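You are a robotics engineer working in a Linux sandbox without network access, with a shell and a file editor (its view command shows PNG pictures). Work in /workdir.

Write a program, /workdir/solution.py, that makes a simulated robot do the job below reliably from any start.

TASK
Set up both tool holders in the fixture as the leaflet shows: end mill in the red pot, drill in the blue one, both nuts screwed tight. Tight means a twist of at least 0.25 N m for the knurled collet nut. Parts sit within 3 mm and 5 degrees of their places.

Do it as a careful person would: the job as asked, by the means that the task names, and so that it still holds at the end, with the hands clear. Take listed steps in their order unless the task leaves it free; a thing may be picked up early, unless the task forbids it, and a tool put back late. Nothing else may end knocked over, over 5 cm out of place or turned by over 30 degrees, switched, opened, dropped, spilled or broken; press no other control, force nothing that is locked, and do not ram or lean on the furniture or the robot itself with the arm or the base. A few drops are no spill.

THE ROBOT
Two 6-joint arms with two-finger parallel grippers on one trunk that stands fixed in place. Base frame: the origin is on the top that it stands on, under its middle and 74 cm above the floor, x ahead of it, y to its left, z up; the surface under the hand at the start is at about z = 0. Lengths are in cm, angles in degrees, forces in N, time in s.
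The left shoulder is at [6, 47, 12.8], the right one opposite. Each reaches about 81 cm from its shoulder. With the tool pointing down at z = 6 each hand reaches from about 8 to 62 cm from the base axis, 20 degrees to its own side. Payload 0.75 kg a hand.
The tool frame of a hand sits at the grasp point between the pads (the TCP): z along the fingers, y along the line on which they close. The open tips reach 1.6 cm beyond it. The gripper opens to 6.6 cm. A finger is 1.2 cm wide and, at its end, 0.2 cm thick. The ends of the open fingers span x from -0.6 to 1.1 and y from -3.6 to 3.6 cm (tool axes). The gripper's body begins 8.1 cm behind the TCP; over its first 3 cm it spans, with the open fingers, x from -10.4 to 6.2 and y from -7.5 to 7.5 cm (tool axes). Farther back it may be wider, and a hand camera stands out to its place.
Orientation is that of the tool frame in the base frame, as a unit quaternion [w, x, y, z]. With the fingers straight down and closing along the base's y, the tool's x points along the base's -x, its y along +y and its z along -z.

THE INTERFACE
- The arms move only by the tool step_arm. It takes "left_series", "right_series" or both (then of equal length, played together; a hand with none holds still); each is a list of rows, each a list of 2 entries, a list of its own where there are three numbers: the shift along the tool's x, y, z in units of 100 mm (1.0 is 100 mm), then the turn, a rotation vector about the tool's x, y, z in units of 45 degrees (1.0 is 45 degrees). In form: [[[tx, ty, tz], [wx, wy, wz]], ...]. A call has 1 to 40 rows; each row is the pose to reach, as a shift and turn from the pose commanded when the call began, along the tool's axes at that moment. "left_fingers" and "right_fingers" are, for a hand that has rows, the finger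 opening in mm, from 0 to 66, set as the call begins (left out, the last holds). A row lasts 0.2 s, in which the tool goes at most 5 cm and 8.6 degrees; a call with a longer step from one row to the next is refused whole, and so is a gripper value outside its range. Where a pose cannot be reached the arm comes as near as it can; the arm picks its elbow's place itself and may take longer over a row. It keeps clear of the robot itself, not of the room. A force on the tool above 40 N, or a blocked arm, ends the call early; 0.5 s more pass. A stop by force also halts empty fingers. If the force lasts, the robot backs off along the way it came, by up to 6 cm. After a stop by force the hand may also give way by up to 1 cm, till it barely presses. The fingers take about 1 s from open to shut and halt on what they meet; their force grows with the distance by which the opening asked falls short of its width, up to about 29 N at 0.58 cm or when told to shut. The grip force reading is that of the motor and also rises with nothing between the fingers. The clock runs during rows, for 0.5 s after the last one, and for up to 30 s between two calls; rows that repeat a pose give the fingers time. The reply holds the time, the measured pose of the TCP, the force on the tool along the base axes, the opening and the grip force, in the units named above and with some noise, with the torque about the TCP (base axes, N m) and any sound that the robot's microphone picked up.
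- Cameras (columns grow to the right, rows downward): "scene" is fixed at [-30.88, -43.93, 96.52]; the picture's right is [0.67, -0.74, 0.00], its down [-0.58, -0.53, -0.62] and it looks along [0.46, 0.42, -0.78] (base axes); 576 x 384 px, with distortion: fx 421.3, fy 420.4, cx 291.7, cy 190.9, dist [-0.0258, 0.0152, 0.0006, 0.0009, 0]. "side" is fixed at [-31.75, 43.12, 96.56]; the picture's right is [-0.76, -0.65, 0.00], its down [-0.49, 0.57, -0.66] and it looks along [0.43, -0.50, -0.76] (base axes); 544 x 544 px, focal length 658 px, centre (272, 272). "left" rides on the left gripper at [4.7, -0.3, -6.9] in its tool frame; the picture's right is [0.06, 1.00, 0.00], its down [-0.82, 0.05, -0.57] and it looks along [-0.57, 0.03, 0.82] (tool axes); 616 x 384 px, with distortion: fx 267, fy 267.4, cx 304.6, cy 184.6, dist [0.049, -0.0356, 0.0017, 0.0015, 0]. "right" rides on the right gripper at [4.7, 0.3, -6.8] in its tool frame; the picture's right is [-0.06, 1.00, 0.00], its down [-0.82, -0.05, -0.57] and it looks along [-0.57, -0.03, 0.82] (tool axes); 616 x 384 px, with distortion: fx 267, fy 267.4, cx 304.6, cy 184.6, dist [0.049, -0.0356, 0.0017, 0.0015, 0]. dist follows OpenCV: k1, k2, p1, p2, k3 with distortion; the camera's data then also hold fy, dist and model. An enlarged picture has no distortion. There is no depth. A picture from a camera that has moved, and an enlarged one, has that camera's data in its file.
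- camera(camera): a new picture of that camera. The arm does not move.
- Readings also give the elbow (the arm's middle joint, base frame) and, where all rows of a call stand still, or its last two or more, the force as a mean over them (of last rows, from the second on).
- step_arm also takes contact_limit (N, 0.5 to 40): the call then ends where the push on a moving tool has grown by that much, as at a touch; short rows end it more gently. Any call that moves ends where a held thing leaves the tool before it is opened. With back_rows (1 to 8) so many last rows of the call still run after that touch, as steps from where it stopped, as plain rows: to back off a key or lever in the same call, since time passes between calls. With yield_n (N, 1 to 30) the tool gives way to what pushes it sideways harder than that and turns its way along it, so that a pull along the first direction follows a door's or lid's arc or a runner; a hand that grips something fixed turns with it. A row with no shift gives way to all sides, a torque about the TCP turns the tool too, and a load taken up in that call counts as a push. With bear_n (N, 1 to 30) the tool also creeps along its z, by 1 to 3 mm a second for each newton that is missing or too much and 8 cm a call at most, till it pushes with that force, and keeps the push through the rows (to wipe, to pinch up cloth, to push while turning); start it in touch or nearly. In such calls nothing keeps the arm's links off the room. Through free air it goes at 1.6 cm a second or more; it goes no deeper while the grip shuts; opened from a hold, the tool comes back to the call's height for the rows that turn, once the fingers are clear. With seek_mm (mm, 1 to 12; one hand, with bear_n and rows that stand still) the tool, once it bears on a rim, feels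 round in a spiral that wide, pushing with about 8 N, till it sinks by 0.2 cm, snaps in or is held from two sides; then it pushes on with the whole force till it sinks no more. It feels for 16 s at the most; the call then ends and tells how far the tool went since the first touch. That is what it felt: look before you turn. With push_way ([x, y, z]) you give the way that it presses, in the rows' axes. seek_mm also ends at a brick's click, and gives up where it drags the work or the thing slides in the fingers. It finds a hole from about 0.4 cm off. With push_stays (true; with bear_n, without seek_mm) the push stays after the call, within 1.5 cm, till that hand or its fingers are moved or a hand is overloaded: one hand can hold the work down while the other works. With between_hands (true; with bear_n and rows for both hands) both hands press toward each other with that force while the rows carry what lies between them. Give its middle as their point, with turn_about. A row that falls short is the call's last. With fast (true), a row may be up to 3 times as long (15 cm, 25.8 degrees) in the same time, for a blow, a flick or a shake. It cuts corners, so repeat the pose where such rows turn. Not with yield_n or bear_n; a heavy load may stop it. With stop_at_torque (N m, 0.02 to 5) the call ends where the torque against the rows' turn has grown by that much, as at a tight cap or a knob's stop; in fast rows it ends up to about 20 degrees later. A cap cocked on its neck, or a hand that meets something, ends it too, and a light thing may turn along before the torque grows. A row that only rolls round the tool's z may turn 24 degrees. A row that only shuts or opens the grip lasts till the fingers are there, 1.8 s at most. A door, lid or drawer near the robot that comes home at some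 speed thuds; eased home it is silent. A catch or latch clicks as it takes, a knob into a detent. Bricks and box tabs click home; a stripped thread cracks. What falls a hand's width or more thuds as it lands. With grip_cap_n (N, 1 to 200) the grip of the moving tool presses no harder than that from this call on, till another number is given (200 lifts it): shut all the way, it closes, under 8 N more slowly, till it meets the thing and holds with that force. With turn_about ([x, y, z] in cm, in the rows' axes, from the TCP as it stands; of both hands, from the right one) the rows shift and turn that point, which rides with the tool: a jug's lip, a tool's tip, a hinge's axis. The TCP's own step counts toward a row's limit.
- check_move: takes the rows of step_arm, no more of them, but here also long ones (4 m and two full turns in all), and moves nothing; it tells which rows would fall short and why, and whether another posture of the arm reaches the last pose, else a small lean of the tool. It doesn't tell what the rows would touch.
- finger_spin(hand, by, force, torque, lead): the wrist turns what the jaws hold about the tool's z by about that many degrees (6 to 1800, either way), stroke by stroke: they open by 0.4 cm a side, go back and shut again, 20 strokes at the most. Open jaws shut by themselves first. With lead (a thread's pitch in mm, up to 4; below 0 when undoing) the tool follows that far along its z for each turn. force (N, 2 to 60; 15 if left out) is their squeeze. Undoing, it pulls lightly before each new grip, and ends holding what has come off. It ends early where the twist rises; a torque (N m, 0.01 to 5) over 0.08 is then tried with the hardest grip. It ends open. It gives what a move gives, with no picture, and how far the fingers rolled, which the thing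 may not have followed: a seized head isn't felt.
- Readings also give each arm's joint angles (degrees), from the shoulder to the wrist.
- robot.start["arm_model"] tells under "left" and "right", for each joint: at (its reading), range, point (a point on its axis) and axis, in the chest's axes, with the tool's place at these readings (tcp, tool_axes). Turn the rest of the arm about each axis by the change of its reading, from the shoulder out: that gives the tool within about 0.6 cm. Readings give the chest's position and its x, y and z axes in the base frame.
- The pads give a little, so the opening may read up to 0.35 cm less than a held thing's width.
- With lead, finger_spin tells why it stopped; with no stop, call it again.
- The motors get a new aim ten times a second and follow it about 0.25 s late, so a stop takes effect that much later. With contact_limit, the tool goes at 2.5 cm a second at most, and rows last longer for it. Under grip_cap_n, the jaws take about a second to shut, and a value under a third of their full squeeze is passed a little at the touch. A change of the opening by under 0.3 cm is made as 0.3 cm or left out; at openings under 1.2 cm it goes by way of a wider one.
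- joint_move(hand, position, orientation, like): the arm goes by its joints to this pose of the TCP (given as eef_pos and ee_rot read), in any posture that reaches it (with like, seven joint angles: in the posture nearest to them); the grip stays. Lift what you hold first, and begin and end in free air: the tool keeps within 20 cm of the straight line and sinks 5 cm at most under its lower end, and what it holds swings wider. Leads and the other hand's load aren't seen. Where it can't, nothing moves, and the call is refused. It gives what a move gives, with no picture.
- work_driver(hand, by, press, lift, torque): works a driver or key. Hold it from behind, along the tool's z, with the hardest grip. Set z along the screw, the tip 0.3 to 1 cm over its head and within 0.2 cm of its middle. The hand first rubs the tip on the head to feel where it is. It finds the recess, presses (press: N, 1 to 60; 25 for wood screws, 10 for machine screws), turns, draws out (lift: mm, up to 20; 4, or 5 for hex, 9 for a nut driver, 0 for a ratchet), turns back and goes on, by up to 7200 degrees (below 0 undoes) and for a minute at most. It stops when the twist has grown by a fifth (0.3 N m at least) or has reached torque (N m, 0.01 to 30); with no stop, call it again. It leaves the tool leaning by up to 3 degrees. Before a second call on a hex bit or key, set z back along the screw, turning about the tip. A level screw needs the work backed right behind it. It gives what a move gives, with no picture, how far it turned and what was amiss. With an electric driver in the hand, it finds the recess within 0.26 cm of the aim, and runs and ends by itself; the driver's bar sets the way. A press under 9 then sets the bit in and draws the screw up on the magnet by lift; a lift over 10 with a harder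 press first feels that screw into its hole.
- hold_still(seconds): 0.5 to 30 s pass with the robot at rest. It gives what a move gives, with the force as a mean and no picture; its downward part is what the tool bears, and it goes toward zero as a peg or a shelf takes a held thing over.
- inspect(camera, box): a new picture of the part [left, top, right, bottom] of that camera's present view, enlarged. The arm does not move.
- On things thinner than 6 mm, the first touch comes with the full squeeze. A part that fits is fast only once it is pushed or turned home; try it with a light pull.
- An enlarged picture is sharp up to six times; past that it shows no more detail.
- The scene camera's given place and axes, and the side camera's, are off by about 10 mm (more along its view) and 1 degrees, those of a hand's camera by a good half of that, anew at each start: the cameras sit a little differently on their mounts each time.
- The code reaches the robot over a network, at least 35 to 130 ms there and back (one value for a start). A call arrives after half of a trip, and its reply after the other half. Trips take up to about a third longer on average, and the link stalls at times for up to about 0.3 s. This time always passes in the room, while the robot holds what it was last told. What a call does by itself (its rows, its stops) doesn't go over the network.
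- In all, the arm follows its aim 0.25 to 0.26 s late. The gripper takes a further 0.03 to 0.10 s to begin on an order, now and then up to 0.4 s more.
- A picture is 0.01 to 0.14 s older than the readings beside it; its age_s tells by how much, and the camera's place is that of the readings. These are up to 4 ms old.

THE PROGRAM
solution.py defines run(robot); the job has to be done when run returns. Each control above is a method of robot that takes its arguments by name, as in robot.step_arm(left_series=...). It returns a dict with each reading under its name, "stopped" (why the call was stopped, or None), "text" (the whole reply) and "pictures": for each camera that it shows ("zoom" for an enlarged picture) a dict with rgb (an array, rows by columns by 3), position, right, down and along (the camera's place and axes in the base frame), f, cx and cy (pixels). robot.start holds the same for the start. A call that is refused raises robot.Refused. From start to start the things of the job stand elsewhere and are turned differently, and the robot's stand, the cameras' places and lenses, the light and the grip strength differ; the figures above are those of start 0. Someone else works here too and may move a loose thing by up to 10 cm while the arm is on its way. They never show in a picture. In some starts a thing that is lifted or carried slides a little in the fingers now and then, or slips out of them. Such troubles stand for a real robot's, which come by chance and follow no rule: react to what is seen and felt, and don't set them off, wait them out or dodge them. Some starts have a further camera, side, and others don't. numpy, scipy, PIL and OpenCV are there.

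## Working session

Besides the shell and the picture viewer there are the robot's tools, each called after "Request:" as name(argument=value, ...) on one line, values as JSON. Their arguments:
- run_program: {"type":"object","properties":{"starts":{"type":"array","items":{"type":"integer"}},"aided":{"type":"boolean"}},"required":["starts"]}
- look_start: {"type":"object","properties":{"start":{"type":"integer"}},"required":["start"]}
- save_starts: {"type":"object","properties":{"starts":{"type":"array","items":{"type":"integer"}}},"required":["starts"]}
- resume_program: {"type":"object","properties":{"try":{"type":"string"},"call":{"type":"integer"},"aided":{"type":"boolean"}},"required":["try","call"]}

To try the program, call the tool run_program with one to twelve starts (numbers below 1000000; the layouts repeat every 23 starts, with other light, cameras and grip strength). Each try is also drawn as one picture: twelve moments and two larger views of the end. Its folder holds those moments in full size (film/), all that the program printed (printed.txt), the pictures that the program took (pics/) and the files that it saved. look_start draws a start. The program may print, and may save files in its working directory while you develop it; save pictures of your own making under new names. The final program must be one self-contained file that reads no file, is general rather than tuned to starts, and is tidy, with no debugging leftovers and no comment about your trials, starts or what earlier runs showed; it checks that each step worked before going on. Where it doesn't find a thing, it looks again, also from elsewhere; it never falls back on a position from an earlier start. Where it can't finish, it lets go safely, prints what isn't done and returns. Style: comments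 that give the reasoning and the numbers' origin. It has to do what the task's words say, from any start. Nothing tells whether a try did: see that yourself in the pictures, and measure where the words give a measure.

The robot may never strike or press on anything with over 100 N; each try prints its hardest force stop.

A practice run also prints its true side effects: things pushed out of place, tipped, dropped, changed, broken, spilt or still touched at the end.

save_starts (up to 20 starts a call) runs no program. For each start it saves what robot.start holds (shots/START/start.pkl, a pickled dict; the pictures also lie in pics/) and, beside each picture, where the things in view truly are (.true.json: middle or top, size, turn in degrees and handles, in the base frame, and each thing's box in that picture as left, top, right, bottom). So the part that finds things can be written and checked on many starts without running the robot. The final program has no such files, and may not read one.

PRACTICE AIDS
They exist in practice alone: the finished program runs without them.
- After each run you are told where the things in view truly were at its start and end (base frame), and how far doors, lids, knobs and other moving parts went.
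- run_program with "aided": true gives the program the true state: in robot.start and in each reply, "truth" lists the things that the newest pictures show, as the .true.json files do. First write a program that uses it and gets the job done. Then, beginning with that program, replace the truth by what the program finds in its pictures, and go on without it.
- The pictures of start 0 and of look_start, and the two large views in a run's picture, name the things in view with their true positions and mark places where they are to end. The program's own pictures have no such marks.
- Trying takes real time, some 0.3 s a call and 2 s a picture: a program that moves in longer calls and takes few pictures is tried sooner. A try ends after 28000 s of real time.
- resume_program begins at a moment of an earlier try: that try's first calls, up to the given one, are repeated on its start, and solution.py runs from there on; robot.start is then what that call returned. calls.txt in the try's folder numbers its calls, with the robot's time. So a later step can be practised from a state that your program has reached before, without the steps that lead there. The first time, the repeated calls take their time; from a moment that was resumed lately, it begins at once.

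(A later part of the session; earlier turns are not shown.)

```bash
cd /workdir; cat src/70_job.py
```

```text
# ---------------------------------------------------------------------------------------------
# The job.
# ---------------------------------------------------------------------------------------------

# Heights of a part's lower end over the table when it is in place, and the highest at which it
# counts as put in: a holder may still rest on the keys, a nut on the start of its thread.
SEATS = {'holder': (1.9, 3.1), 'collet': (12.6, 12.95), 'cutter': (11.4, 12.0), 'nut': (13.8, 15.1)}
BY_NOSE, BY_KNURL = Hold(11.9, 3.2, 1.2, 0), Hold(1.0, 4.12, 0.9, 0, aside=0.0)
TIGHT = 0.4  # N m: the 0.25 that is asked for, and the wrist's friction, which the reading includes.


class Job(Hands):
    """done lists the parts that were seen to be in place, tight the nuts that were felt to be so."""

    def __init__(self, robot):
        super().__init__(robot)
        self.done, self.tight = [], []

    # -- checking -----------------------------------------------------------------------------

    def height(self, name):
        return self.things[name].T[2, 3]

    def off_axis(self, name):
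        return np.linalg.norm((self.things[name].middle - self.over_pot(name, 0)[:3, 3])[:2])

    def stands(self, name, highest):
        """Whether a part, as last seen, is upright on its pot's axis and no higher than that."""
        upright = angle_between(self.things[name].T[:3, 2], Z) < 9 * DEG
        return upright and self.off_axis(name) < 0.7 and self.height(name) < highest

    def inspect(self, name):
        """Look at a part's pot from two sides. True if the part is in it."""
        solid, (lowest, highest) = KINDS[name].solid, SEATS[name[1]]
        thing = self.things[name] = Thing(solid, self.over_pot(name, min(self.height(name), highest)))
        if solid is HOLDER:
            views = self.look_down_on(name)
        else:
            views = [self.look_over(self.use(self.right), name, (), 30 * DEG)]
            views.append(self.look_over(self.right, name, views, 30 * DEG))
        others = self.known(name)
        for view in views:
            view.place()
            view.expect([TABLE] + others)
        poses = np.array([self.over_pot(name, z) for z in np.arange(lowest - 0.3, highest + 2.5, 0.1)])
        spread = np.diag([0.15, 0.15, 0.1, 0.03, 0.03, 0.06])
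        guess, _ = polish(solid, poses[np.argsort(-rate(solid, poses, views, 5))[:4]], views, spread)
        # A holder's slots have few edges, so each turn is given a fit of its own.
        fits = [Fit(solid, T, views, others, spread, (4, 2, 2)) for T in guess @ turns_of(solid)]
        fit = max(fits, key=lambda fit: fit.count * (fit.support - 0.35))
        thing.T = fit.T
        # A holder is much of a colour with the pot behind it; the other parts stand out.
        coloured = solid is HOLDER or agreement(solid, fit.T, views, KINDS[name].mark) > 0.2
        return fit.support > 0.5 and coloured and self.stands(name, highest)

    def look_down_on(self, name):
        """Two pictures from above a pot, a quarter turn apart: one of them shows a holder's slot."""
        views, tools = [], self.turning_plan(name, BY_NOSE, np.arange(0, 360, 15) * DEG, 90 * DEG)[1]
        for tool in tools[[0, -1]]:
            self.travel(self.right, self.right.solve(tool @ pose(-HOVER * Z)), opening=WIDE_OPEN)
            views.append(self.look(self.right))
        return views

    # -- putting parts in ---------------------------------------------------------------------

    def lower_to(self, name, z, speed, most=0.9):
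        """Lower the held part till its foot is at z. Returns how far short of that it stops.

        Slack in the joints accounts for up to 0.6 cm. What lands on a rim stops shorter still,
        and the soft arm then presses with some 10 N a centimetre."""
        arm = self.grasp.arm
        short = self.lower(arm, (arm.tool @ self.held[name])[2, 3] - z, speed)
        if short > most:
            raise Stuck(f'the {describe(name)} did not go in')
        return short

    def insert(self, name):
        """Carry the held part over its pot, line it up, feel and see that it enters, and let go."""
        arm, way = self.grasp.arm, WAYS_IN[name[1]]
        q = self.posture(arm, name, self.grasp.hold, self.held[name])[0]
        if q is None:
            self.put_down(arm, name)
            raise Stuck(f'the {describe(name)} cannot be held over its pot like that')
        self.travel(arm, q, 15)
        self.line_up(arm, name, way.over, 0.25)
        if way.near < way.over:
            self.lower_to(name, way.near, 3)
            # A cutter has about a millimetre of play. After misses, the aim goes out on a spiral.
            aside = rotate(spin(Z, 2.4 * self.misses), 0.09 * np.sqrt(self.misses) * X)
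            self.line_up(arm, name, way.near, way.tolerance, aside)
        self.lower_to(name, way.entered, 2)
        if way.home < way.entered:
            self.lower_to(name, way.home, 3, 1.4)
        self.measure(arm, name)
        if not self.stands(name, way.home + 1.6):
            raise Stuck(f'the {describe(name)} has not gone in straight')
        self.let_go(arm)
        self.withdraw(arm)

    # -- turning ------------------------------------------------------------------------------

    def turning_plan(self, name, hold, ends, sweep):
        """Poses of the right hand, from above on a part in its pot, along a clockwise sweep that
        ends at the best of these angles to the keys; and before them the room that the arm has."""
        arm, plans = self.use(self.right), []
        others = [thing for key, thing in self.things.items() if key[0] != name[0]] + ROOM
        for end in ends:
            turns = spin(Z, end + np.linspace(sweep, 0, 14))
            tools = self.over_pot(name, self.height(name)) @ turns @ inverse(grip_for(hold, 0))
            qs = arm.solve(np.concatenate([[tools[0] @ pose(-HOVER * Z)], tools]))
            if np.isfinite(qs).all() and np.abs(np.diff(qs, axis=0)).max() < 40 * DEG:
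                room = arm.clearance(qs, others, hold.width + 1.4).min()
                plans.append((np.abs(qs[:, 5]).max() - 3 * min(room, 1.5), room, tools))
        if not plans:
            raise Stuck(f'the right hand cannot turn the {describe(name)}')
        return min(plans, key=lambda plan: plan[0])[1:]

    def reach_round(self, name, hold, tool):
        """Bring the right hand's open fingers down round a part in its pot."""
        arm, fixture = self.right, self.things['fixture'].T
        self.grasp = Grasp(arm, hold, grip_for(hold, 0), hold.width + 1.4)
        self.travel(arm, arm.solve(tool @ pose(-HOVER * Z)), opening=self.grasp.opening)
        if not self.look(arm).anchored:
            raise Unanchored('the fixture is not to be seen where it was')
        if np.abs(self.things['fixture'].T - fixture).max() > 0.1:
            raise Stuck('the fixture has moved')
        self.move(arm, arm.line(tool), 5, free=False)
        if arm.settle(pad(hold), place(tool, pad(hold)), 0.08) > 0.3:
            raise Stuck(f'the fingers did not get down to the {describe(name)}')

    def seat_holder(self, name):
        """Lift a holder off the keys, turn its slots over them and set it down.

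        The slots have 1 mm of play, the taper on the keys 2.5 mm: merely twisted, a holder catches
        on one key and wedges. So the pads close across the slots and centre it."""
        arm, thing = self.right, self.things[name]
        off = wrap(heading((inverse(self.over_pot(name, 0)) @ thing.T)[:3, 0]), np.pi)
        tools = self.turning_plan(name, BY_NOSE, (0, np.pi), off)[1]
        self.reach_round(name, BY_NOSE, tools[0])
        self.grip(self.grasp, name)
        self.move(arm, arm.solve(pose(0.7 * Z) @ np.concatenate([tools[:1], tools])), 5, free=False)
        view = self.look(arm)
        hinge = view.tool @ pose(pad(BY_NOSE))
        spread = freedom(HOLDER, thing.T, hinge, np.array([0.15, 0.03, 0.15, 0.01, 3 * DEG, 3 * DEG]))
        T = Fit(HOLDER, thing.T, [view], self.known(name), spread).T
        self.held[name] = inverse(view.tool) @ T
        arm.nudge(np.eye(6)[5] * wrap(heading((inverse(self.over_pot(name, 0)) @ T)[:3, 0]), np.pi))
        self.lower_to(name, 3.1, 2)
        slots = 7.3  # Their lower end, over the holder's foot.
        arm.settle(place(self.held[name], slots * Z), self.over_pot(name, 3.1 + slots)[:3, 3], 0.04, 0.05)
        # If it lands on the keys after all, small twists to and fro find the slots.
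        if self.lower_to(name, SEATS['holder'][0] - 0.1, 2, np.inf) > 0.5:
            for turn in (5, -10, 13, -16, 8):
                arm.roll(turn * DEG, 2 * DEG)
                if (arm.tool @ self.held[name])[2, 3] < 2.2:
                    break
        thing.T = arm.tool @ self.held[name]
        self.let_go(arm)
        self.withdraw(arm)

    def tighten(self, name):
        """Screw a nut down, stroke by stroke. Its thread is 7 mm long, with a pitch of 1.5 mm.

        A stop on torque acts 0.3 s late and the fixture is loose, so the strokes are slow."""
        arm = self.right
        for sweep in np.array([234, 180, 130, 80]) * DEG:
            room, tools = self.turning_plan(name, BY_KNURL, np.arange(0, 360, 15) * DEG, sweep)
            if room > 0.8:
                break
        self.reach_round(name, BY_KNURL, tools[0])
        start = arm.q[5]
        for _ in range(int(7 * 2 * np.pi / sweep)):
            arm.fingers(0, 14)
            if abs(arm.opening - BY_KNURL.width) > 0.25:
                raise Stuck(f'the fingers missed the {describe(name)}')
            arm.roll(sweep, 6.5 * DEG, stop_at_torque=0.15)
            if arm.reply['stopped'] and self.twist_home(arm):
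                self.tight.append(name)
                break
            arm.roll(start - arm.q[5], wait=3, opening=self.grasp.opening)
            if arm.settle(pad(BY_KNURL), place(tools[0], pad(BY_KNURL)), 0.12) > 0.4:
                raise Stuck(f'the hand has strayed from the {describe(name)}')
        arm.fingers(self.grasp.opening)
        self.withdraw(arm)
        if name not in self.tight:
            raise Stuck(f'the {describe(name)} does not get tight')

    def twist_home(self, arm):
        """With the hardest grip, turn on a degree at a time. True once the twist is enough."""
        arm.fingers(0)
        return any(arm.roll(1 * DEG) > TIGHT for _ in range(12))

    # -- keeping on ---------------------------------------------------------------------------

    def get_clear(self):
        """Lift what is held away from all else, and see how it sits; or take empty fingers away."""
        arm = self.active
        for name in list(self.held):
            arm.fingers(0)
            T = self.things[name].T = arm.tool @ self.held[name]
            skin = place(T, KINDS[name].solid.creases[:, :3])
            if min(thing.gap(skin).min() for thing in self.known(name) + [TABLE]) < 1.2:
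                path = self.lift_path(self.grasp._replace(grip=self.held[name]), name, T)
                if arm.opening > 0.5 * self.grasp.hold.width and path is not None:
                    self.move(arm, path, 5, free=False)
            self.measure(arm, name)
        if self.grasp and not self.held and arm.clearance(arm.q[None], self.known())[0] < 1.5:
            arm.fingers(max(self.grasp.opening, arm.opening))
            self.withdraw(arm)

    def recover(self, name, trouble):
        """After a step has failed, get clear and look again at whatever is in doubt."""
        self.get_clear()
        if isinstance(trouble, Unanchored):
            views = []
            while len(views) < 3 and not any(view.anchored for view in views):
                views.append(self.look_at_fixture(self.active, views))
        if self.held and self.misses >= (10 if name[1] == 'cutter' else 4):
            self.put_down(self.active, name)
        if not self.held and (name not in self.things or self.off_axis(name) > 4):
            self.find(name)

    def advance(self, name):
        """Take the next step with a part."""
        if name not in self.things:
            return self.find(name)
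        if name in self.held:
            return self.insert(name)
        if self.off_axis(name) < 4:
            if not self.inspect(name):
                self.find(name)
            elif name[1] == 'holder' and self.height(name) > 2.2:
                return self.seat_holder(name)
            elif name[1] == 'nut' and name not in self.tight:
                return self.tighten(name)
            else:
                return self.done.append(name)
        return self.fetch(name)

    def install(self, name):
        """Keep on with a part till it is seen to be in place, or seems beyond saving."""
        self.failures, trouble = 0, None
        for _ in range(24):
            try:
                if trouble:
                    self.recover(name, trouble)
                self.advance(name)
                trouble = None
            except Stuck as error:
                print(error)
                trouble, self.failures, self.misses = error, self.failures + (not self.held), self.misses + 1
            if name in self.done or isinstance(trouble, Lost) or self.failures > 6:
                break
        self.free_hand()

    def free_hand(self):
        """Put down what is still held."""
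        for _ in range(3):
            with suppress(Stuck):
                self.get_clear()
                for name in list(self.held):
                    self.put_down(self.active, name)
                return

    def survey(self):
        """Calibrate both arms, and find everything before anything is touched."""
        for arm in (self.right, self.left):
            self.get_bearings(self.use(arm))
        parts = [(colour, part) for part in ('collet', 'cutter', 'nut') for colour in POT_X]
        for name in ['leaflet', 'stand', ('red', 'holder'), ('blue', 'holder'), 'board'] + parts:
            with suppress(Stuck):
                self.find(name)

    def assemble(self):
        """The leaflet's steps in their order. The left arm reaches the farther pot first, while
        the nearer one is still empty. The holders are alike, so the handier one goes first."""
        colours = sorted(POT_X, key=lambda colour: -np.linalg.norm(
            (self.over_pot((colour,), 0) - self.left.shoulder)[:3, 3]))
        first, second = ((colour, 'holder') for colour in colours)
        if first in self.things and second in self.things and self.choose(first, self.things[first].T, True) is None:
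            self.things[first], self.things[second] = self.things[second], self.things[first]
        for part in SEATS:
            for colour in colours:
                if not self.held:
                    self.install((colour, part))
            colours = [colour for colour in colours if (colour, part) in self.done]


def run(robot):
    job = Job(robot)
    try:
        job.survey()
        job.assemble()
    except (Stuck, robot.Refused) as trouble:
        print(trouble)
    with suppress(robot.Refused):
        job.free_hand()
        for arm in (job.right, job.left):
            with suppress(Stuck):
                job.park(arm)
    missing = [describe(name) for name in product(POT_X, SEATS) if name not in job.done]
    print('Not done: ' + ', '.join(missing) if missing else 'Both tool holders are set up.')
```

```bash
cd /workdir; cat src/60_hands.py
```

```text
# ---------------------------------------------------------------------------------------------
# Taking parts up, carrying them and putting them down.
# ---------------------------------------------------------------------------------------------

# A way to hold a part: the height on it, its width there, how far the fingertips go past that
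# point, how much less it is liked than the best way, and where across the pads it lies. Their
# middle is 0.35 cm beside the wrist's axis; a nut has to be on that axis to be spun.
# A holder is held by its flange, at its centre of mass: elsewhere its weight turns it in the pads.
Hold = namedtuple('Hold', 'height width depth cost aside', defaults=[0.35])
HOLDS = {(colour, part): holds for colour, shank in (('red', 1.2), ('blue', 0.8)) for part, holds in (
    ('holder', [Hold(8.2, 4.6, 1.0, 0), Hold(8.2, 4.6, 0.6, 1)]),
    ('collet', [Hold(2.75, 2.53, 0.5, 0)]),
    ('cutter', [Hold(3.5, shank, 0.8, 0), Hold(3.5, shank, 0.1, 1)]),
    ('nut', [Hold(1.4, 4.12, 0.9, 0, aside=0.0)]))}
# These only serve to move a part into the open.
SPARE_HOLDS = {'holder': [Hold(5.95, 2.95, 1.2, 3), Hold(6.1, 3.0, 0.7, 4), Hold(5.5, 2.8, 0.7, 5),
                          Hold(10.3, 3.2, 0.8, 6)]}
MASSES = {'holder': 0.45, 'collet': 0.05, 'cutter': 0.05, 'nut': 0.1}  # kg, from steel's density
HOVER = 7.0  # From this far off, the fingertips clear every part by 3 cm and the camera sees it.

# The way in, as heights of a part's foot over the table: clear of all that is in the pot, just
# over its own hole, well into that hole, and where it is let go; and how exactly it is lined up.
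Way = namedtuple('Way', 'over near entered home tolerance')
WAYS_IN = {'holder': Way(11.2, 11.2, 7.0, 2.9, 0.25), 'collet': Way(16.2, 15.4, 13.4, 12.7, 0.1),
           'cutter': Way(17.8, 16.5, 14.7, 13.8, 0.07), 'nut': Way(21.0, 15.5, 14.5, 14.5, 0.05)}

Grasp = namedtuple('Grasp', 'arm hold grip opening')


def pad(hold):
    """The point in the tool's frame where the pads meet the part."""
    return np.array([hold.aside, 0, 1.6 - hold.depth])


def grip_for(hold, slant, turn=0.0):
    """A part's pose in the tool's frame, pinched across its axis. At slant 0 the fingers come
    from its top end, at 90 degrees from the side; turn is about its own axis."""
    return pose(pad(hold)) @ spin(Y, slant - np.pi) @ spin(Z, turn) @ pose(-hold.height * Z)


def about(point, turn):
    return pose(point) @ turn @ pose(-point)


class Hands(Bench):
    """grasp says how the part in the hand was taken. failures counts what has gone wrong with the
    present part, and misses how often since it was taken."""
    grasp, failures, misses = None, 0, 0

    def over_pot(self, name, z):
        """The pose of a part on its pot's axis, with its lower end at the height z."""
        return self.things['fixture'].T @ pose((POT_X[name[0]], 0, z))

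    # -- planning -----------------------------------------------------------------------------

    def posture(self, arm, name, hold, grip):
        """Joints that hold a part upright over its pot, from which it can go straight down into
        it, with their cost. The part may face any way. None and inf if there are none."""
        top, bottom = WAYS_IN[name[1]].over, WAYS_IN[name[1]].home
        tools = self.over_pot(name, 0) @ spin(Z, np.arange(0, 360, 5) * DEG) @ inverse(grip)
        # The first is a centimetre too high, to have some reach in hand for corrections.
        beyond, high, near, low = (arm.solve(pose(z * Z) @ tools) for z in (top + 1, top, bottom + 0.7, bottom))
        swing = np.abs(high - low).max(1)
        good = np.flatnonzero(np.isfinite(beyond + near).all(1) & (swing < 40 * DEG))
        if not len(good):
            return None, np.inf
        gaps = arm.clearance(near[good], self.obstacles(name), hold.width + 1.0)
        # Bent wrists and elbows are the more exact, and roll joints should not be near their ends.
        cost = (0.5 * np.abs(high[good][:, [3, 5]]).sum(1) + 2 * swing[good] - 2 * np.minimum(gaps, 1.5)
                - 2 * np.minimum(high[good][:, [2, 4]], 1).sum(1) + np.where(gaps < 0.5, np.inf, 7))
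        return (high[good[cost.argmin()]], cost.min()) if np.isfinite(cost.min()) else (None, np.inf)

    def grasps(self, arm, name, T, holds, slants):
        """The clear ways to pinch a part at T, best first. slants gives each slant's cost."""
        part, others = Thing(KINDS[name].solid, T), self.obstacles(name)
        turn, slant = grid(np.arange(0, 360, 6) * DEG, list(slants)).T
        options = []
        for hold in holds:
            grips = grip_for(hold, slant, turn)
            tools = T @ inverse(grips)
            # Steep fingers are safest, and those that close level lift nothing as they shut.
            cost = (hold.cost + np.tile(list(slants.values()), 60) + np.abs(arm.solve(tools)[:, 5]) / 3
                    + angle_between(tools[:, :3, 2], -Z) / (25 * DEG) + np.abs(tools[:, 2, 1]) * 4)
            for spare, extra in ((2.0, 0), (1.2, 0.6), (0.6, 1.5)):
                options += [(cost[k] + extra, min(hold.width + spare, WIDE_OPEN), hold, grips[k])
                            for k in np.flatnonzero((tools[:, 2, 2] < -0.5) & np.isfinite(cost))]
        options.sort(key=lambda option: option[0])
        for first in range(0, len(options), 600):
            batch, found = options[first:first + 600], []
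            for opening, hold in {option[1:3] for option in batch}:
                costs, grips = map(np.array, zip(*[(o[0], o[3]) for o in batch if o[1:3] == (opening, hold)]))
                low, near, high = (arm.solve(T @ inverse(grips) @ pose(-back * Z)) for back in (0, 0.8, HOVER))
                room = arm.clearance(near, others, opening)
                clear = (room > 0.2) & (np.abs(high - low).max(1) < 40 * DEG)
                for qs, things, gape, least in ((low, [], opening, min(0.12 * hold.width, 0.4)),
                                                (low, others, opening, 0.1), (high, others, opening, 1.2),
                                                (low, [part], hold.width + 0.3, 0.1)):
                    if clear.any():
                        clear[clear] = arm.clearance(qs[clear], things, gape) > least
                costs += 4 * np.maximum(1 - room, 0)
                found += [(costs[k], Grasp(arm, hold, grips[k], opening)) for k in np.flatnonzero(clear)]
            yield from (grasp for _, grasp in sorted(found, key=lambda item: item[0])[:20])

    def lift_path(self, grasp, name, T):
        """Joint waypoints that raise a part from T till it is 1.5 cm clear of everything, or None.
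        Near the wall lamp or the end of its reach, the arm may have to tilt the hand as it rises."""
        arm, others, tool = grasp.arm, self.obstacles(name), T @ inverse(grasp.grip)
        rises = np.outer(np.arange(1, 16), Z)
        skin = place(pose(rises) @ T, KINDS[name].solid.creases[::3, :3])
        gaps = np.min([thing.gap(skin.reshape(-1, 3)).reshape(len(rises), -1).min(1) for thing in others], 0)
        rises = rises[:max(3, 1 + np.argmax(np.r_[gaps[:-1] > 1.5, True]))]
        point = place(tool, pad(grasp.hold))
        sideways = np.cross(Z, unit(point - arm.shoulder[:3, 3]))
        for tilt in (0, 15, -15) if gaps[1] > 0.5 else (0,):
            turns = spin(sideways, tilt * DEG * np.linspace(0, 1, len(rises)))
            qs = arm.solve(pose(rises) @ about(point, turns) @ tool)
            if np.isfinite(qs).all() and np.abs(np.diff(qs, axis=0)).max() < 12 * DEG:
                if (arm.clearance(qs, others, grasp.hold.width) > np.minimum(0.1 * rises[:, 2], 1)).all():
                    return qs
        return None

    def choose(self, name, T, direct):
        """The best grasp of the nearer arm that has one, for a part at T, or None.

        The part keeps its slant in the hand, so with direct the hand must be able to take on that
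        slant at the pot. Under 40 degrees a finger could sink into one of a holder's slots."""
        # After a failure, chance has a say, so that the same grasp is not tried over and over.
        holds = [hold._replace(cost=hold.cost + self.failures * RNG.random())
                 for hold in HOLDS[name] + ([] if direct else SPARE_HOLDS.get(name[1], []))]
        for arm in sorted((self.left, self.right), key=lambda arm: -arm.sign * T[1, 3]):
            slants = {}
            for slant in np.arange(-120, 121, 10) * DEG:
                cost = 0 if abs(slant) > 35 * DEG or name[1] != 'holder' else np.inf
                if direct and cost == 0:
                    cost = np.inf if abs(slant) > 75 * DEG else self.slant_cost(arm, name, slant)
                if np.isfinite(cost):
                    slants[slant] = cost + self.failures * RNG.random()
            for grasp in self.grasps(arm, name, T, holds, slants) if slants else ():
                if self.lift_path(grasp, name, T) is not None:
                    return grasp
        return None

    def slant_cost(self, arm, name, slant):
        """How awkward a slant is at the pot. Near -33 degrees the camera sees a part end on."""
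        hold = HOLDS[name][0]
        cost = self.posture(arm, name, hold, grip_for(hold, slant))[1] / 2 + abs(slant) / (25 * DEG)
        return cost + 3 * max(0, 1 - abs(slant + 33 * DEG) / (30 * DEG)) + (slant > 0 and name[1] == 'holder')

    # -- taking up ----------------------------------------------------------------------------

    def confirm(self, view, name):
        """Sharpen a part's pose from a near view. False if it is no longer there."""
        thing, others = self.things[name], self.known(name)
        view.expect([TABLE] + others)
        upright = thing.T[2, 2] > 0.9999
        spread = np.diag([0.25, 0.25] + ([0.03, 0.002, 0.002, 0.2] if upright else [0.08, 0.03, 0.03, 0.04]))
        guess, score = polish(thing.solid, thing.T @ turns_of(thing.solid), [view], spread)
        fit = Fit(thing.solid, guess, [view], others, spread)
        there = fit.support > 0.4 and score > 0.2 and np.linalg.norm(fit.T[:3, 3] - thing.T[:3, 3]) < 1.0
        if there:
            thing.T = fit.T
        return there

    def take(self, grasp, name):
        """Go to just above a part, look once more, go down, shut the fingers and lift."""
        arm, hold, thing = self.use(grasp.arm), grasp.hold, self.things[name]
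        self.grasp, before, tool = grasp, thing.T, thing.T @ inverse(grasp.grip)
        self.travel(arm, arm.solve(tool @ pose(-HOVER * Z)), opening=grasp.opening)
        view = self.look(arm)
        self.views.clear()
        if not self.confirm(view, name):
            raise Stuck(f'the {describe(name)} is no longer where it was')
        # The hand follows the part's axis, but not its turn about that axis, which does not matter.
        tool = pose(thing.T[:3, 3]) @ aligning(before[:3, 2], thing.T[:3, 2]) @ pose(-before[:3, 3]) @ tool
        near = tool @ pose(-(HOVER - 1) * Z)
        self.move(arm, np.vstack([arm.line(near), arm.line(tool @ pose(-0.2 * Z), near)]), 7, free=False)
        if arm.settle(pad(hold), place(tool, pad(hold)), 0.15) > 0.3:
            raise Stuck(f'the fingers did not get down to the {describe(name)}')
        self.grip(grasp, name)
        path = self.lift_path(self.grasp, name, arm.tool @ self.held[name])
        self.move(arm, self.lift_path(grasp, name, before) if path is None else path, 8, free=False)
        self.measure(arm, name)

    def grip(self, grasp, name):
        """Shut the fingers on the part between them."""
        arm, hold, thing = grasp.arm, grasp.hold, self.things[name]
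        arm.fingers(0)
        # The pads give by up to 0.35 cm, and across its slots a flange is 0.3 cm narrower.
        if not hold.width - 0.75 < arm.opening < 2 * thing.solid.high[1] + 0.25 or arm.opening < 0.3:
            raise Stuck(f'the fingers missed the {describe(name)}')
        # The pads centre the part and square it to themselves.
        grip = inverse(arm.tool) @ thing.T
        grip = about(pad(hold), aligning(grip[:3, 2], unit(grip[:3, 2] * (1, 0, 1)))) @ grip
        grip[1, 3] = 0
        self.held[name], self.grasp, self.misses = grip, grasp._replace(grip=grip), 0
        arm.carry(MASSES[name[1]])

    # -- in the hand --------------------------------------------------------------------------

    def measure(self, arm, name):
        """See how the part sits in the fingers. It can only slide and swing between the pads, and
        mostly does neither; so the farther a pose is from the last one, the better it has to fit."""
        if arm.opening < 0.5 * self.grasp.hold.width:
            self.let_go(arm)
            raise Stuck(f'the {describe(name)} slipped out of the fingers')
        view, solid, others = self.look(arm), KINDS[name].solid, self.known(name)
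        view.expect([TABLE] + others)
        grip, hinge = self.grasp.grip, pad(self.grasp.hold)
        across, along, swing = grid(np.linspace(-0.4, 0.4, 5), np.linspace(-1, 1, 21), np.arange(-90, 91, 3) * DEG).T
        slides = pose(np.outer(along, Z) + np.outer(across, np.cross(grip[1, :3], Z)))
        poses = view.tool @ about(hinge, spin(Y, swing)) @ grip @ slides
        doubt = across ** 2 + 0.05 * np.abs(along) + 0.2 * np.abs(swing)
        scores, guesses = 2 * view.rate(solid, poses, 6) - doubt, [(view.tool @ grip, -0.1)]
        for _ in range(4):
            k = scores.argmax()
            guesses.append((poses[k], doubt[k]))
            scores[(np.abs(swing - swing[k]) < 4 * DEG) & (np.abs(along - along[k]) < 0.15)] = -np.inf
        play = np.array([0.1, 0.03, 0.1, 0.005, 1.5 * DEG, 0.005])
        fits = [Fit(solid, T, [view], others, freedom(solid, T, view.tool @ pose(hinge), play), (4, 3, 2, 2))
                for T, _ in guesses]
        # Three edge points in ten find some edge by chance.
        usual = np.mean([fit.count for fit in fits]) + 1
        best = np.argmax([fit.count * (fit.support - 0.3) / usual + view.rate(solid, fit.T[None], 3)[0] - doubt
                          for fit, (_, doubt) in zip(fits, guesses)])
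        self.things[name].T, self.held[name] = fits[best].T, inverse(view.tool) @ fits[best].T
        if best > 0:
            self.grasp = self.grasp._replace(grip=self.held[name])
        return view

    def let_go(self, arm):
        """Open a little first, so that a round part comes to rest between the fingers."""
        self.held.clear()
        self.views.clear()
        arm.fingers(arm.opening + 0.35)
        arm.fingers(min(self.grasp.hold.width + 1.0, WIDE_OPEN))
        arm.carry(0.0)

    def line_up(self, arm, name, z, tolerance, aside=(0, 0, 0)):
        """By sight, bring the held part upright over its pot, its foot no lower than z."""
        for _ in range(4):
            if not self.measure(arm, name).anchored:
                raise Unanchored('the fixture is not to be seen where it was')
            T = self.things[name].T
            foot = self.over_pot(name, max(z, T[2, 3]))[:3, 3] + aside
            if np.linalg.norm(T[:3, 3] - foot) < 0.5 and angle_between(T[:3, 2], Z) < 1.5 * DEG:
                break
            path = arm.line(pose(foot) @ aligning(T[:3, 2], Z) @ pose(-T[:3, 3]) @ arm.tool)
            if np.isfinite(path).all():
                self.move(arm, path, 5, free=False)
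        if arm.settle(self.held[name][:3, 3], foot, tolerance, 0.05) > 2 * tolerance + 0.05:
            raise Stuck(f'the {describe(name)} cannot be lined up')

    def lower(self, arm, by, speed=5):
        """Go straight down (up, for less than 0). Returns how far short of that the hand stops."""
        goal = pose(-by * Z) @ arm.tool
        self.move(arm, arm.line(goal), speed, free=False)
        return arm.tool[2, 3] - goal[2, 3]

    def withdraw(self, arm, by=HOVER):
        """Back off along the fingers, as far as the arm reaches that way."""
        path = arm.line(arm.tool @ pose(-by * Z))
        self.move(arm, path[np.isfinite(path[:, 0])], 10, free=False)

    def put_down(self, arm, name):
        """Set the held part on a free piece of table, so that it is easily taken up again.

        It goes down upright or lying, as it is nearer to being; a holder or a cutter always lying."""
        solid, grip = KINDS[name].solid, self.held[name]
        # A hand cannot lie flat on the table; a part that is in line with it is made to swing.
        slant = np.arctan2(-grip[0, 2], -grip[2, 2])
        if name[1] in ('holder', 'cutter') and abs(slant) < 35 * DEG:
            grip = about(pad(self.grasp.hold), spin(Y, np.copysign(65 * DEG, slant) - slant)) @ grip
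        T = arm.tool @ grip
        upright = abs(T[2, 2]) > 0.7 and name[1] in ('collet', 'nut')
        axis = Z * np.sign(T[2, 2]) if upright else unit(T[:3, 2] * (1, 1, 0) - 0.01 * arm.tool[:3, 2] * (1, 1, 0))
        level = aligning(T[:3, 2], axis) @ pose(-T[:3, 3]) @ T
        level = pose((solid.middle[2] if upright else solid.high[1]) * Z) @ level @ pose(-solid.middle)
        spots, yaws = some(TABLE_TOP[(np.abs(TABLE_TOP - (20, 20 * arm.sign)) < (24, 22)).all(1)], 2500), RNG.random(2500)
        poses = pose(np.insert(spots, 2, 0, axis=1)) @ spin(Z, yaws * 2 * np.pi) @ level
        others = self.obstacles()
        axis = place(poses, np.outer(np.linspace(0, solid.high[2], 5), Z)).reshape(-1, 3)
        room = np.min([thing.gap(axis).reshape(len(poses), -1).min(1) for thing in others], 0) - solid.high[1]
        # The hand's poses for putting it there, and for taking it up again at a slant of 60 degrees.
        tools = poses @ inverse(grip)
        lying = pose(poses[:, :3, 3]) @ spin(Z, heading(poses[:, :3, 2])) @ spin(Y, np.pi / 2)
        again = tools if upright else lying @ inverse(grip_for(HOLDS[name][0], -60 * DEG, np.pi))
        # Raised by 3 cm or more, the hand should have that much room all round.
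        qs = arm.solve(np.stack([pose(HOVER * Z) @ tools, pose(3 * Z) @ tools, pose(3 * Z) @ again,
                                 again @ pose(-HOVER * Z), tools, again], 1))
        cost = effort(arm.q, qs[:, 0]) - np.minimum(room, 6) + np.where(np.isfinite(qs).all((1, 2)), 0, np.nan)
        for k in np.argsort(cost)[:np.isfinite(cost).sum()]:
            if room[k] > 2 and (arm.clearance(qs[k, :4], others, WIDE_OPEN) > 2.5).all():
                self.travel(arm, qs[k, 0], 15)
                self.measure(arm, name)
                self.set_down(arm, name, poses[k])
                return
        raise Stuck(f'there is no room to put the {describe(name)} down')

    def set_down(self, arm, name, T):
        """Lower the held part till it lies as in T. If it has swung in the fingers, the end that
        touches the table first stays there while the hand goes on along an arc."""
        thing, point = self.things[name], place(arm.tool, pad(self.grasp.hold))
        skin = place(thing.T, thing.solid.creases[:, :3])
        lowest = skin[skin[:, 2].argmin()]
        lever, height = point - lowest, place(T, self.grasp.hold.height * Z)[2]
        # Aiming 0.4 cm too low sets it down with some 4 N; dropped, it would roll away.
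        heights = np.linspace(max(lever[2], height), height - 0.4, 6)
        run = np.sqrt(np.maximum(lever @ lever - heights ** 2, 0)) - np.linalg.norm(lever[:2])
        shifts = np.outer(np.maximum(run, 0), unit(lever * (1, 1, 0))) + np.outer(heights - point[2], Z)
        self.move(arm, np.vstack([arm.line(pose(shifts[0]) @ arm.tool), arm.solve(pose(shifts) @ arm.tool)]), 6, free=False)
        thing.T = pose(shifts[-1] * (1, 1, 0)) @ T
        self.let_go(arm)
        self.withdraw(arm)

    def fetch(self, name):
        """Take a part so that it can be put in its place, if need be by way of the open table."""
        for _ in range(3):
            grasp = self.choose(name, self.things[name].T, True)
            if grasp is not None:
                return self.take(grasp, name)
            grasp = self.choose(name, self.things[name].T, False)
            if grasp is None:
                break
            self.take(grasp, name)
            self.put_down(grasp.arm, name)
            self.find(name)
        raise Stuck(f'the fingers cannot get at the {describe(name)}')
```

```bash
cd /workdir; cat src/50_bench.py
```

```text
# ---------------------------------------------------------------------------------------------
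# The bench: what is known of it, getting about over it, and finding things on it.
# ---------------------------------------------------------------------------------------------

class Stuck(Exception):
    """A step could not be done this time."""


class Unseen(Stuck):
    """There is no place to take a picture from."""


class Unanchored(Stuck):
    """A picture that should show the fixture does not."""


class Lost(Stuck):
    """A thing was looked for all over the bench in vain."""


def area(xs, ys, step):
    return grid(np.arange(*xs, step), np.arange(*ys, step))


# How far a guess may be off (shift, turn): for what stands flat, and for what may lean or lie.
FLAT = np.diag([1, 1, 0.02, 0.002, 0.002, 0.12])
LOOSE = np.diag([0.6, 0.6, 0.5, 0.15, 0.15, 0.15])
SMALL = np.diag([0.4, 0.4, 0.2, 0.05, 0.05, 0.15])

# To find a thing: its solid, the paint that tells it from others, its rests (on the table, on the
# board, in the board's holes or in the stand), the spots to try first, and how coarse these are.
Kind = namedtuple('Kind', 'solid mark rests home spread')
LEFT_SIDE, RIGHT_SIDE = area((-10, 42), (-2, 44), 1.0), area((-2, 36), (-42, -8), 0.5)
TABLE_TOP = area((-21, 57), (-64, 57), 0.5)
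KINDS = {
    'leaflet': Kind(LEAFLET, 'paper', resting(LEAFLET, [13.3], yaws=36), area((32, 54), (-28, 16), 2), FLAT),
    'board': Kind(BOARD, 'cream', resting(BOARD, [1.18], yaws=24)[:12], area((0, 36), (-42, -8), 1.5), FLAT),
    'stand': Kind(STAND, 'cream', resting(STAND, [4.41], yaws=24)[:12], area((-4, 38), (0, 38), 1.5), FLAT),
}
for colour, coat in (('blue', 'gold'), ('red', 'violet')):
    collet, cutter = COLLETS[colour], CUTTERS[colour]
    KINDS[colour, 'holder'] = Kind(HOLDER, None, np.concatenate(
        [resting(HOLDER, [6.45, 8]), resting(HOLDER, [2.2], [78, 90], 24)]), LEFT_SIDE, LOOSE)
    KINDS[colour, 'collet'] = Kind(collet, colour, np.concatenate(
        [resting(collet, [1.7, 2.5, 3.8]), resting(collet, [1.15, 3.25], [83], 12)]), RIGHT_SIDE, SMALL)
    KINDS[colour, 'cutter'] = Kind(cutter, coat, np.concatenate(
        [resting(cutter, [4.9]), resting(cutter, [0.5, 2.6], [90], 24)]), RIGHT_SIDE, SMALL)
    KINDS[colour, 'nut'] = Kind(NUT, 'black', resting(NUT, [1.2, 3.3]), RIGHT_SIDE, SMALL)

# Until it is found, the leaflet may be anywhere at the back. Parts may be moved at any time, so
# the hands travel above a standing holder's height on the left and a cutter's on the right.
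UNSEEN_LEAFLET = Thing(Solid([block('other', (28, 58), (-42, 28), (0, 27.5))]))
LITTER = [Thing(Solid([block('other', (-14, 42), ys, (-20, top))]))
          for ys, top in (((-4, 44), 13.5), ((-44, 0), 9))]


def tool_attitude(arm, point, tilt=0.0, lean=0.0, roll=0.0):
    """The tool pointing down over a point, tilted outward, leant sideways and rolled."""
    bearing = heading(point - arm.shoulder[:3, 3])
    return spin(Z, bearing) @ spin(Y, np.pi - tilt) @ spin(X, lean) @ spin(Z, roll)


def effort(a, b):
    """Roughly the seconds that a move from the joints a to b takes."""
    return (np.abs(b - a) * (3.0, 3.0, 2.5, 1.6, 1.6, 1.6)).max(-1)


def duration(path):
    return effort(path[:-1], path[1:]).sum()


def join_trees(trees, clear):
    """Grow two lists of paths, each from one end of a move, toward random postures till they meet."""
    ends = np.array([tree[0][0] for tree in trees])
    low = np.maximum(ends.min(0) - np.array([20, 25, 40, 40, 40, 60]) * DEG, LOWEST)
    high = np.minimum(ends.max(0) + np.array([20, 25, 40, 40, 40, 60]) * DEG, HIGHEST)
    low[4] = max(low[4], 15 * DEG)

    def nearest(tree, q):
        return tree[effort(np.array([path[-1] for path in tree]), q).argmin()]

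    for turn in range(600):
        target = RNG.uniform(low, high)
        branch = nearest(trees[turn % 2], target)
        q = branch[-1] + (target - branch[-1]) * min(1, 0.7 / effort(branch[-1], target))
        if clear(branch[-1], q):
            trees[turn % 2].append(branch + [q])
            a, b = (nearest(tree, q) for tree in trees)
            if clear(a[-1], b[-1]):
                return np.array(a + b[::-1])
    return None


def shortened(path, clear):
    """The path with random corners cut."""
    for _ in range(30):
        i, j = np.sort(RNG.integers(len(path) - 1, size=2))
        a, b = (path[k] + RNG.choice([0, 0.5, 1]) * (path[k + 1] - path[k]) for k in (i, j))
        cut = np.vstack([path[:i + 1], a, b, path[j + 1:]])
        if duration(cut) < duration(path) - 0.05 and clear(a, b):
            path = cut[np.r_[True, effort(cut[:-1], cut[1:]) > 1e-9]]
    return path


def at_rest(name, T):
    """A small part that is nearly upright is exactly so, on the table, in the board or on it."""
    if name[1] not in BOARD_PLACES or T[2, 2] < np.cos(12 * DEG):
        return T
    middle, floors = place(T, KINDS[name].solid.middle), np.array([0, 0.8, 2.08])
    floor = floors[np.abs(floors - T[2, 3]).argmin()]
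    return pose((middle[0], middle[1], floor)) if abs(floor - T[2, 3]) < 0.5 else T


def turns_of(solid):
    """The turns about its own axis at which a part looks different."""
    return spin(Z, np.arange(0, 180, 7.5 if solid is HOLDER else 180) * DEG)


def some(points, count):
    return points[RNG.permutation(len(points))[:count]]


class Bench:
    """things are the places of all that is found, views the pictures that still hold good,
    and held is the name of what is in a hand, with its pose in the tool's frame."""

    def __init__(self, robot):
        self.left, self.right = Arm(robot, 'left'), Arm(robot, 'right')
        self.things, self.views, self.held, self.active = {}, [], {}, self.left

    def known(self, *but):
        return [thing for name, thing in self.things.items() if name not in but] + ROOM

    def obstacles(self, *but):
        return self.known(*but, *self.held) + ([] if 'leaflet' in self.things else [UNSEEN_LEAFLET])

    def cargo(self):
        """Balls round what is held, in the tool's frame."""
        for name, grip in self.held.items():
            solid = KINDS[name].solid
            along = np.linspace(solid.low[2], solid.high[2], 7)
            return balls(place(grip, np.outer(along, Z)), solid.high[1])
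        return None

    # -- getting about ------------------------------------------------------------------------

    def route(self, arm, goal, margin=2.0):
        """Joint waypoints to the goal that keep the margin, or None.

        The margin allows for the sag and lag of a moving arm. Over an end that is itself nearer
        to something, the path need only not come nearer still."""
        ends = np.array([arm.q, goal])
        tools = arm.tool_at(ends, arm.load)
        rules = [(things, cargo, slope, arm.clearance(ends, things, carried=cargo) - 0.3)
                 for things, cargo, slope in ((LITTER, None, 1.0), (self.obstacles(), self.cargo(), 0.15))]

        def clear(a, b):
            qs = np.linspace(a, b, 3 + int(effort(a, b) / 0.1))
            away = np.linalg.norm(arm.tool_at(qs, arm.load)[:, None, :2, 3] - tools[:, :2, 3], axis=2)
            return all((arm.clearance(qs[k::3], things, carried=cargo)
                        >= np.minimum(margin, (gaps + slope * away[k::3]).min(1))).all()
                       for k in range(3) for things, cargo, slope, gaps in rules)

        # Mostly it is enough to rise at the one end and come down at the other.
        trees = []
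        for end, tool in zip(ends, tools):
            rises = arm.solve(pose(np.outer((3, 6, 10, 15, 20), Z)) @ tool)
            trees.append([[end]] + [[end, q] for q in rises if np.isfinite(q).all() and clear(end, q)])
        paths = [np.array(a + b[::-1]) for a, b in product(*trees)]
        for path, (a, b) in sorted(zip(paths, product(*trees)), key=lambda item: duration(item[0])):
            if clear(a[-1], b[-1]):
                return path[1:]
        path = join_trees(trees, clear)
        return None if path is None else shortened(path, clear)[1:]

    def move(self, arm, path, speed, **options):
        if path is None or not np.isfinite(path).all():
            raise Stuck(f'no clear way for the {arm.side} arm')
        if not arm.follow(path, speed, **options):
            raise Stuck(f'the {arm.side} arm was stopped ({arm.reply["stopped"] or "out of reach"})')

    def travel(self, arm, goal, speed=20.0, **options):
        path = self.route(arm, goal)
        self.move(arm, self.route(arm, goal, margin=1.0) if path is None else path, speed, **options)

    def park(self, arm):
        """High at the arm's own side, where it is in nobody's way."""
        goal = np.array([-5 * arm.sign, 0, 75, 0, 105, 0]) * DEG
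        if effort(arm.q, goal) > 0.2:
            self.travel(arm, goal)

    def use(self, arm):
        """Only one arm is over the bench at a time."""
        self.park(self.left if arm is self.right else self.right)
        self.active = arm
        return arm

    def arm_for(self, point):
        """The arm on that point's side. The middle of the bench is as good for either."""
        return self.use(self.active if abs(point[1] + 3) < 11 else self.left if point[1] > 0 else self.right)

    # -- looking ------------------------------------------------------------------------------

    def sees(self, view, camera, points, but=()):
        """Which points a hand's camera at this pose would show, its fingers as in the view."""
        seen = view.shows(place(inverse(camera), points))
        for thing in self.known(*but, *self.held):
            seen[seen] = ~thing.hides(camera[:3, 3], points[seen])
        return seen

    def look_at(self, arm, points, distance, earlier=(), but=(), slant=0.0):
        """Take a picture of the points, as near and as slanted as asked if there is room for that."""
        for scale, least in ((1, slant), (1.25, slant / 2), (1.6, 0)):
            for q in self.viewpoints(arm, points, distance * scale, earlier, but, least):
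                path = self.route(arm, q)
                if path is not None:
                    self.move(arm, path, 20, opening=None if self.held else WIDE_OPEN)
                    return self.look(arm)
        raise Unseen(f'no place for the {arm.side} hand to look from')

    def viewpoints(self, arm, points, distance, earlier, but, slant):
        """The best few postures in which the camera shows the points, and from another side than
        in the earlier views. slant is the least angle of the line of sight from the vertical."""
        need, before = np.ones(len(points)), []
        for view in earlier:
            rays = points - view.eye
            seen = self.sees(view, view.T, points, but) & (np.linalg.norm(rays, axis=1) < 1.6 * distance)
            need = need * np.where(seen, 0.45, 1)
            before.append((seen, rays))
        count = 800
        aims = points[RNG.choice(len(points), count, p=need / need.sum())]
        aims = (aims + np.average(points, 0, need)) / 2
        attitudes = RNG.uniform(-1, 1, (3, count)) * [[50], [35], [140]] * DEG
        cameras = tool_attitude(arm, aims, *attitudes) @ arm.mount
        # The upper middle of the picture, 15 degrees off the camera's axis, is clear of the fingers.
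        sight = rotate(cameras, [(0, -0.26, 0.97)])[:, 0]
        cameras[:, :3, 3] = aims - sight * distance * RNG.uniform(0.9, 1.35, (count, 1))
        qs = arm.solve(cameras @ inverse(arm.mount))
        slants = angle_between(sight, -Z)
        good = np.flatnonzero(np.isfinite(qs[:, 0]) & (slants >= slant) & (slants < 60 * DEG))
        if len(good):
            good = good[arm.clearance(qs[good], self.obstacles() + LITTER, WIDE_OPEN, self.cargo()) > 2.0][:80]
        merit = np.zeros(len(good))
        for i, k in enumerate(good):
            rays = points - cameras[k, :3, 3]
            worth = need * self.sees(arm.first_view, cameras[k], points, but)
            worth *= np.minimum(1, 1.2 * distance / np.linalg.norm(rays, axis=1)) ** 2
            for seen, old in before:
                worth *= np.where(seen, np.minimum(1, 0.2 + angle_between(rays, old) / (35 * DEG)), 1)
            merit[i] = worth.sum() / (6 + effort(arm.q, qs[k]))
        return qs[good[np.argsort(-merit)[:min(3, (merit > 0).sum())]]]

    def look_over(self, arm, name, earlier=(), slant=0.0):
        """Take a close picture of a thing whose place is known."""
        thing = self.things[name]
        axis = np.outer(np.linspace(0, thing.solid.high[2], 30), Z)
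        points = place(thing.T, np.vstack([some(thing.solid.creases[:, :3], 100), axis]))
        points = points[np.min([other.gap(points) for other in self.known(name)], 0) > 0.1]
        return self.look_at(arm, some(points, 40), 18 + thing.solid.radius, earlier, [name], slant)

    def look(self, arm):
        """Take a picture; where it shows the fixture, that sharpens the arm's calibration."""
        view = arm.look()
        for name, grip in self.held.items():
            self.things[name].T = view.tool @ grip
        fit = self.sight_fixture(view)
        view.anchored = fit is not None
        if view.anchored:
            flat = pose(place(fit.T, 6 * Z) * (1, 1, 0), heading(fit.T[:3, 0]) * Z)
            fixture = self.things.setdefault('fixture', Thing(FIXTURE, flat))
            # The fixture stands loose. An arm is true to 2 mm after eight sightings; so if the
            # plate's ends are seen farther off than that, it is the fixture that has moved.
            off = np.linalg.norm(place(flat - fixture.T, np.outer((-10, 10), X)), axis=1).max()
            if len(arm.sightings) >= 4 and off > max(0.35, 2.35 - len(arm.sightings) / 4):
                self.shift_fixture(flat)
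            arm.add_sighting(view, fit)
            # Once other things are placed by it, the fixture's place is no longer open to change.
            free = len(self.things) == 1
            arms = [one for one in (self.left, self.right) if one.sightings] if free else [arm]
            calibrate(arms, fixture, free)
            view.place()
        self.views.append(view)
        return view

    def with_fixture_at(self, T):
        """The things as they would be if the fixture had gone to T with all that is in its pots."""
        things, before = dict(self.things), self.things['fixture'].T
        for name, thing in self.things.items():
            if (np.abs(place(inverse(before), thing.middle)[:2]) < (7.6, 3.1)).all() and name not in self.held:
                things[name] = Thing(thing.solid, T @ inverse(before) @ thing.T)
        return things

    def shift_fixture(self, T):
        """Move the fixture to T, and rewrite the sightings as if it had always been there."""
        change = inverse(self.things['fixture'].T) @ T
        for arm in (self.left, self.right):
            arm.sightings = [(q, load, seen @ change, spread) for q, load, seen, spread in arm.sightings]
        for name, thing in self.with_fixture_at(T).items():
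            self.things[name].T = thing.T

    def sight_fixture(self, view):
        """The fixture's fit in a view, or None. It is sought where it was, near there, and all over."""
        def fit_at(T, *how):
            things = self.with_fixture_at(T) if self.things else {}
            return Fit(FIXTURE, T, [view], [thing for name, thing in things.items() if name != 'fixture'] + ROOM, *how)

        last, calibrated = self.things.get('fixture'), len(view.arm.sightings) >= 3
        if calibrated:
            fit = fit_at(last.T, LOOSE / 3)
            if fit.count < 60 or fit.support > 0.62:
                return fit if fit.count >= 60 else None
            view.expect([TABLE] + self.known('fixture'))
            fit = fit_at(polish(FIXTURE, last.T[None], [view], FLAT / 2)[0], LOOSE / 3)
            if fit.count >= 80 and fit.support > 0.68:
                return fit
        # An uncalibrated hand may point 10 degrees off: 7 cm sideways and 3 cm in height at the table.
        view.expect([TABLE] + ROOM + [self.things[name] for name in self.held])
        rests = resting(FIXTURE, FIXTURE.middle[2] + np.array([0] if calibrated else [-3, 0, 3]), yaws=20)
        if last is not None:
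            rests = rests[angle_between(rests[:, :3, 0], last.T[:3, 0]) < 45 * DEG]
        found = search(FIXTURE, rests, area((0, 34), (-26, 16), 1.5), [view], LOOSE * 1.5)
        fits = [fit_at(T, LOOSE * 2, (8, 6, 4, 3, 2, 2)) for T in found]
        # True fits score 1.3 to 1.8 in edges and colours together, chance fits under 1.1.
        scores = [(fit.support + view.rate(FIXTURE, fit.T[None])[0]) * (fit.count > 250 and fit.support > 0.62)
                  for fit in fits]
        return fits[np.argmax(scores)] if max(scores, default=0) > 1.25 else None

    def look_at_fixture(self, arm, earlier):
        if 'fixture' in self.things:
            points = place(self.things['fixture'].T, some(FIXTURE.creases[:, :3], 50))
        else:
            points = np.insert(area((6, 28), (-16, 6), 4), 2, 4, axis=1)
        return self.look_at(arm, points, 32, earlier, ['fixture'], 15 * DEG)

    def get_bearings(self, arm):
        """Find the camera's mount and the fixture, and calibrate the arm on four sightings."""
        mounted, views = arm.find_mount(arm.first_view), []
        for _ in range(10):
            views.append(self.look_at_fixture(arm, views))
            if not mounted:
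                arm.sightings.clear()
                mounted = arm.find_mount(views[-1])
            if len(arm.sightings) >= 4:
                return
        raise Stuck(f'the {arm.side} hand cannot make out its fingers and the fixture')

    # -- finding ------------------------------------------------------------------------------

    def candidates(self, name, views, last, spots):
        """Poses for a thing, the likeliest first: near its last one, at its places on the board,
        and only then at any of the spots."""
        solid, _, rests, _, spread = KINDS[name]
        guesses = [] if last is None else [last.T]
        if name[1] in BOARD_PLACES and 'board' in self.things:
            guesses += list(self.things['board'].T @ pose(BOARD_PLACES[name[1]]))
        polished = [polish(solid, T[None], views, spread * 0.6) for T in guesses]
        yield from (T for T, score in sorted(polished, key=lambda item: -item[1]) if score > 0)
        yield from search(solid, rests, spots, views, spread, 4)

    def spot(self, name, spots, last=None, doubted=()):
        """Search the views for a thing. Its likeliest pose or None, and whether that is sure."""
        solid, mark, _, _, spread = KINDS[name]
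        views, others = self.views[-14:], self.known(name)
        for view in views:
            view.place()
            view.expect([TABLE] + others)
        for T in self.candidates(name, views, last, spots) if views else ():
            # The right part agrees by 0.4 or more in a near view, a wrong one by -0.4 or less.
            middle, share = place(T, solid.middle), agreement(solid, T, views, mark)
            taken = any(twin.solid is solid and np.linalg.norm(middle - twin.middle) < 2.5 for twin in others)
            if share < -0.3 or taken or sum(np.linalg.norm(middle - point) < 1.5 for point in doubted) > 2:
                continue
            # From beyond 35 cm a small part is only a dozen pixels wide.
            votes = [view for view in views if view.rate(solid, T[None], 3)[0] > 0.2
                     and np.linalg.norm(view.eye - middle) < 32 + 2 * solid.radius]
            if max(view.rate(solid, T[None], 3)[0] for view in views) < 0.2:
                continue
            rays = np.array([view.eye - middle for view in votes])
            if share < 0.2 or len(votes) < 2 or angle_between(rays[:, None], rays).max() < 25 * DEG:
                return T, False
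            fit = Fit(solid, T, votes, others, spread / 2)
            return at_rest(name, fit.T), fit.support > 0.5
        return None, False

    def find(self, name):
        """Look about till a thing is found: round where it last was, then on its own side of the
        bench, then all over. Where it seems to be gets a closer look, three at most for one place."""
        kind, last, doubted = KINDS[name], self.things.pop(name, None), []
        regions = [kind.home] * 6
        if last is not None:
            regions = [TABLE_TOP[np.linalg.norm(TABLE_TOP - last.middle[:2], axis=1) < 16]] * 3 + regions[3:]
        if not isinstance(name, str):
            left, front = TABLE_TOP[:, 1] > 0, TABLE_TOP[:, 0] > 15
            regions += [TABLE_TOP[part] for part in (left & front, left & ~front, ~left & ~front, ~left & front)
                        for _ in range(3)]
        for region in regions:
            points = np.insert(some(region, 120), 2, 2, axis=1)
            for glance in range(4):
                T, sure = self.spot(name, region, last, doubted)
                if sure:
                    self.things[name] = Thing(kind.solid, T)
                    return
                if T is None or glance == 3:
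                    break
                doubted.append(place(T, kind.solid.middle))
                self.glance(place(T, some(kind.solid.creases[:, :3], 120)), 18 + kind.solid.radius, 25 * DEG)
            self.glance(points, 32, 0)
        raise Lost(f'the {describe(name)} is not to be seen')

    def glance(self, points, distance, slant):
        """Look at the points from a new side, if a hand can get to see them at all."""
        with suppress(Unseen):
            self.look_at(self.arm_for(points.mean(0)), points, distance, self.views, slant=slant)


def describe(name):
    if isinstance(name, str):
        return name
    colour, part = name
    return {'red': 'end mill', 'blue': 'drill'}[colour] if part == 'cutter' else f'{part} for the {colour} pot'
```

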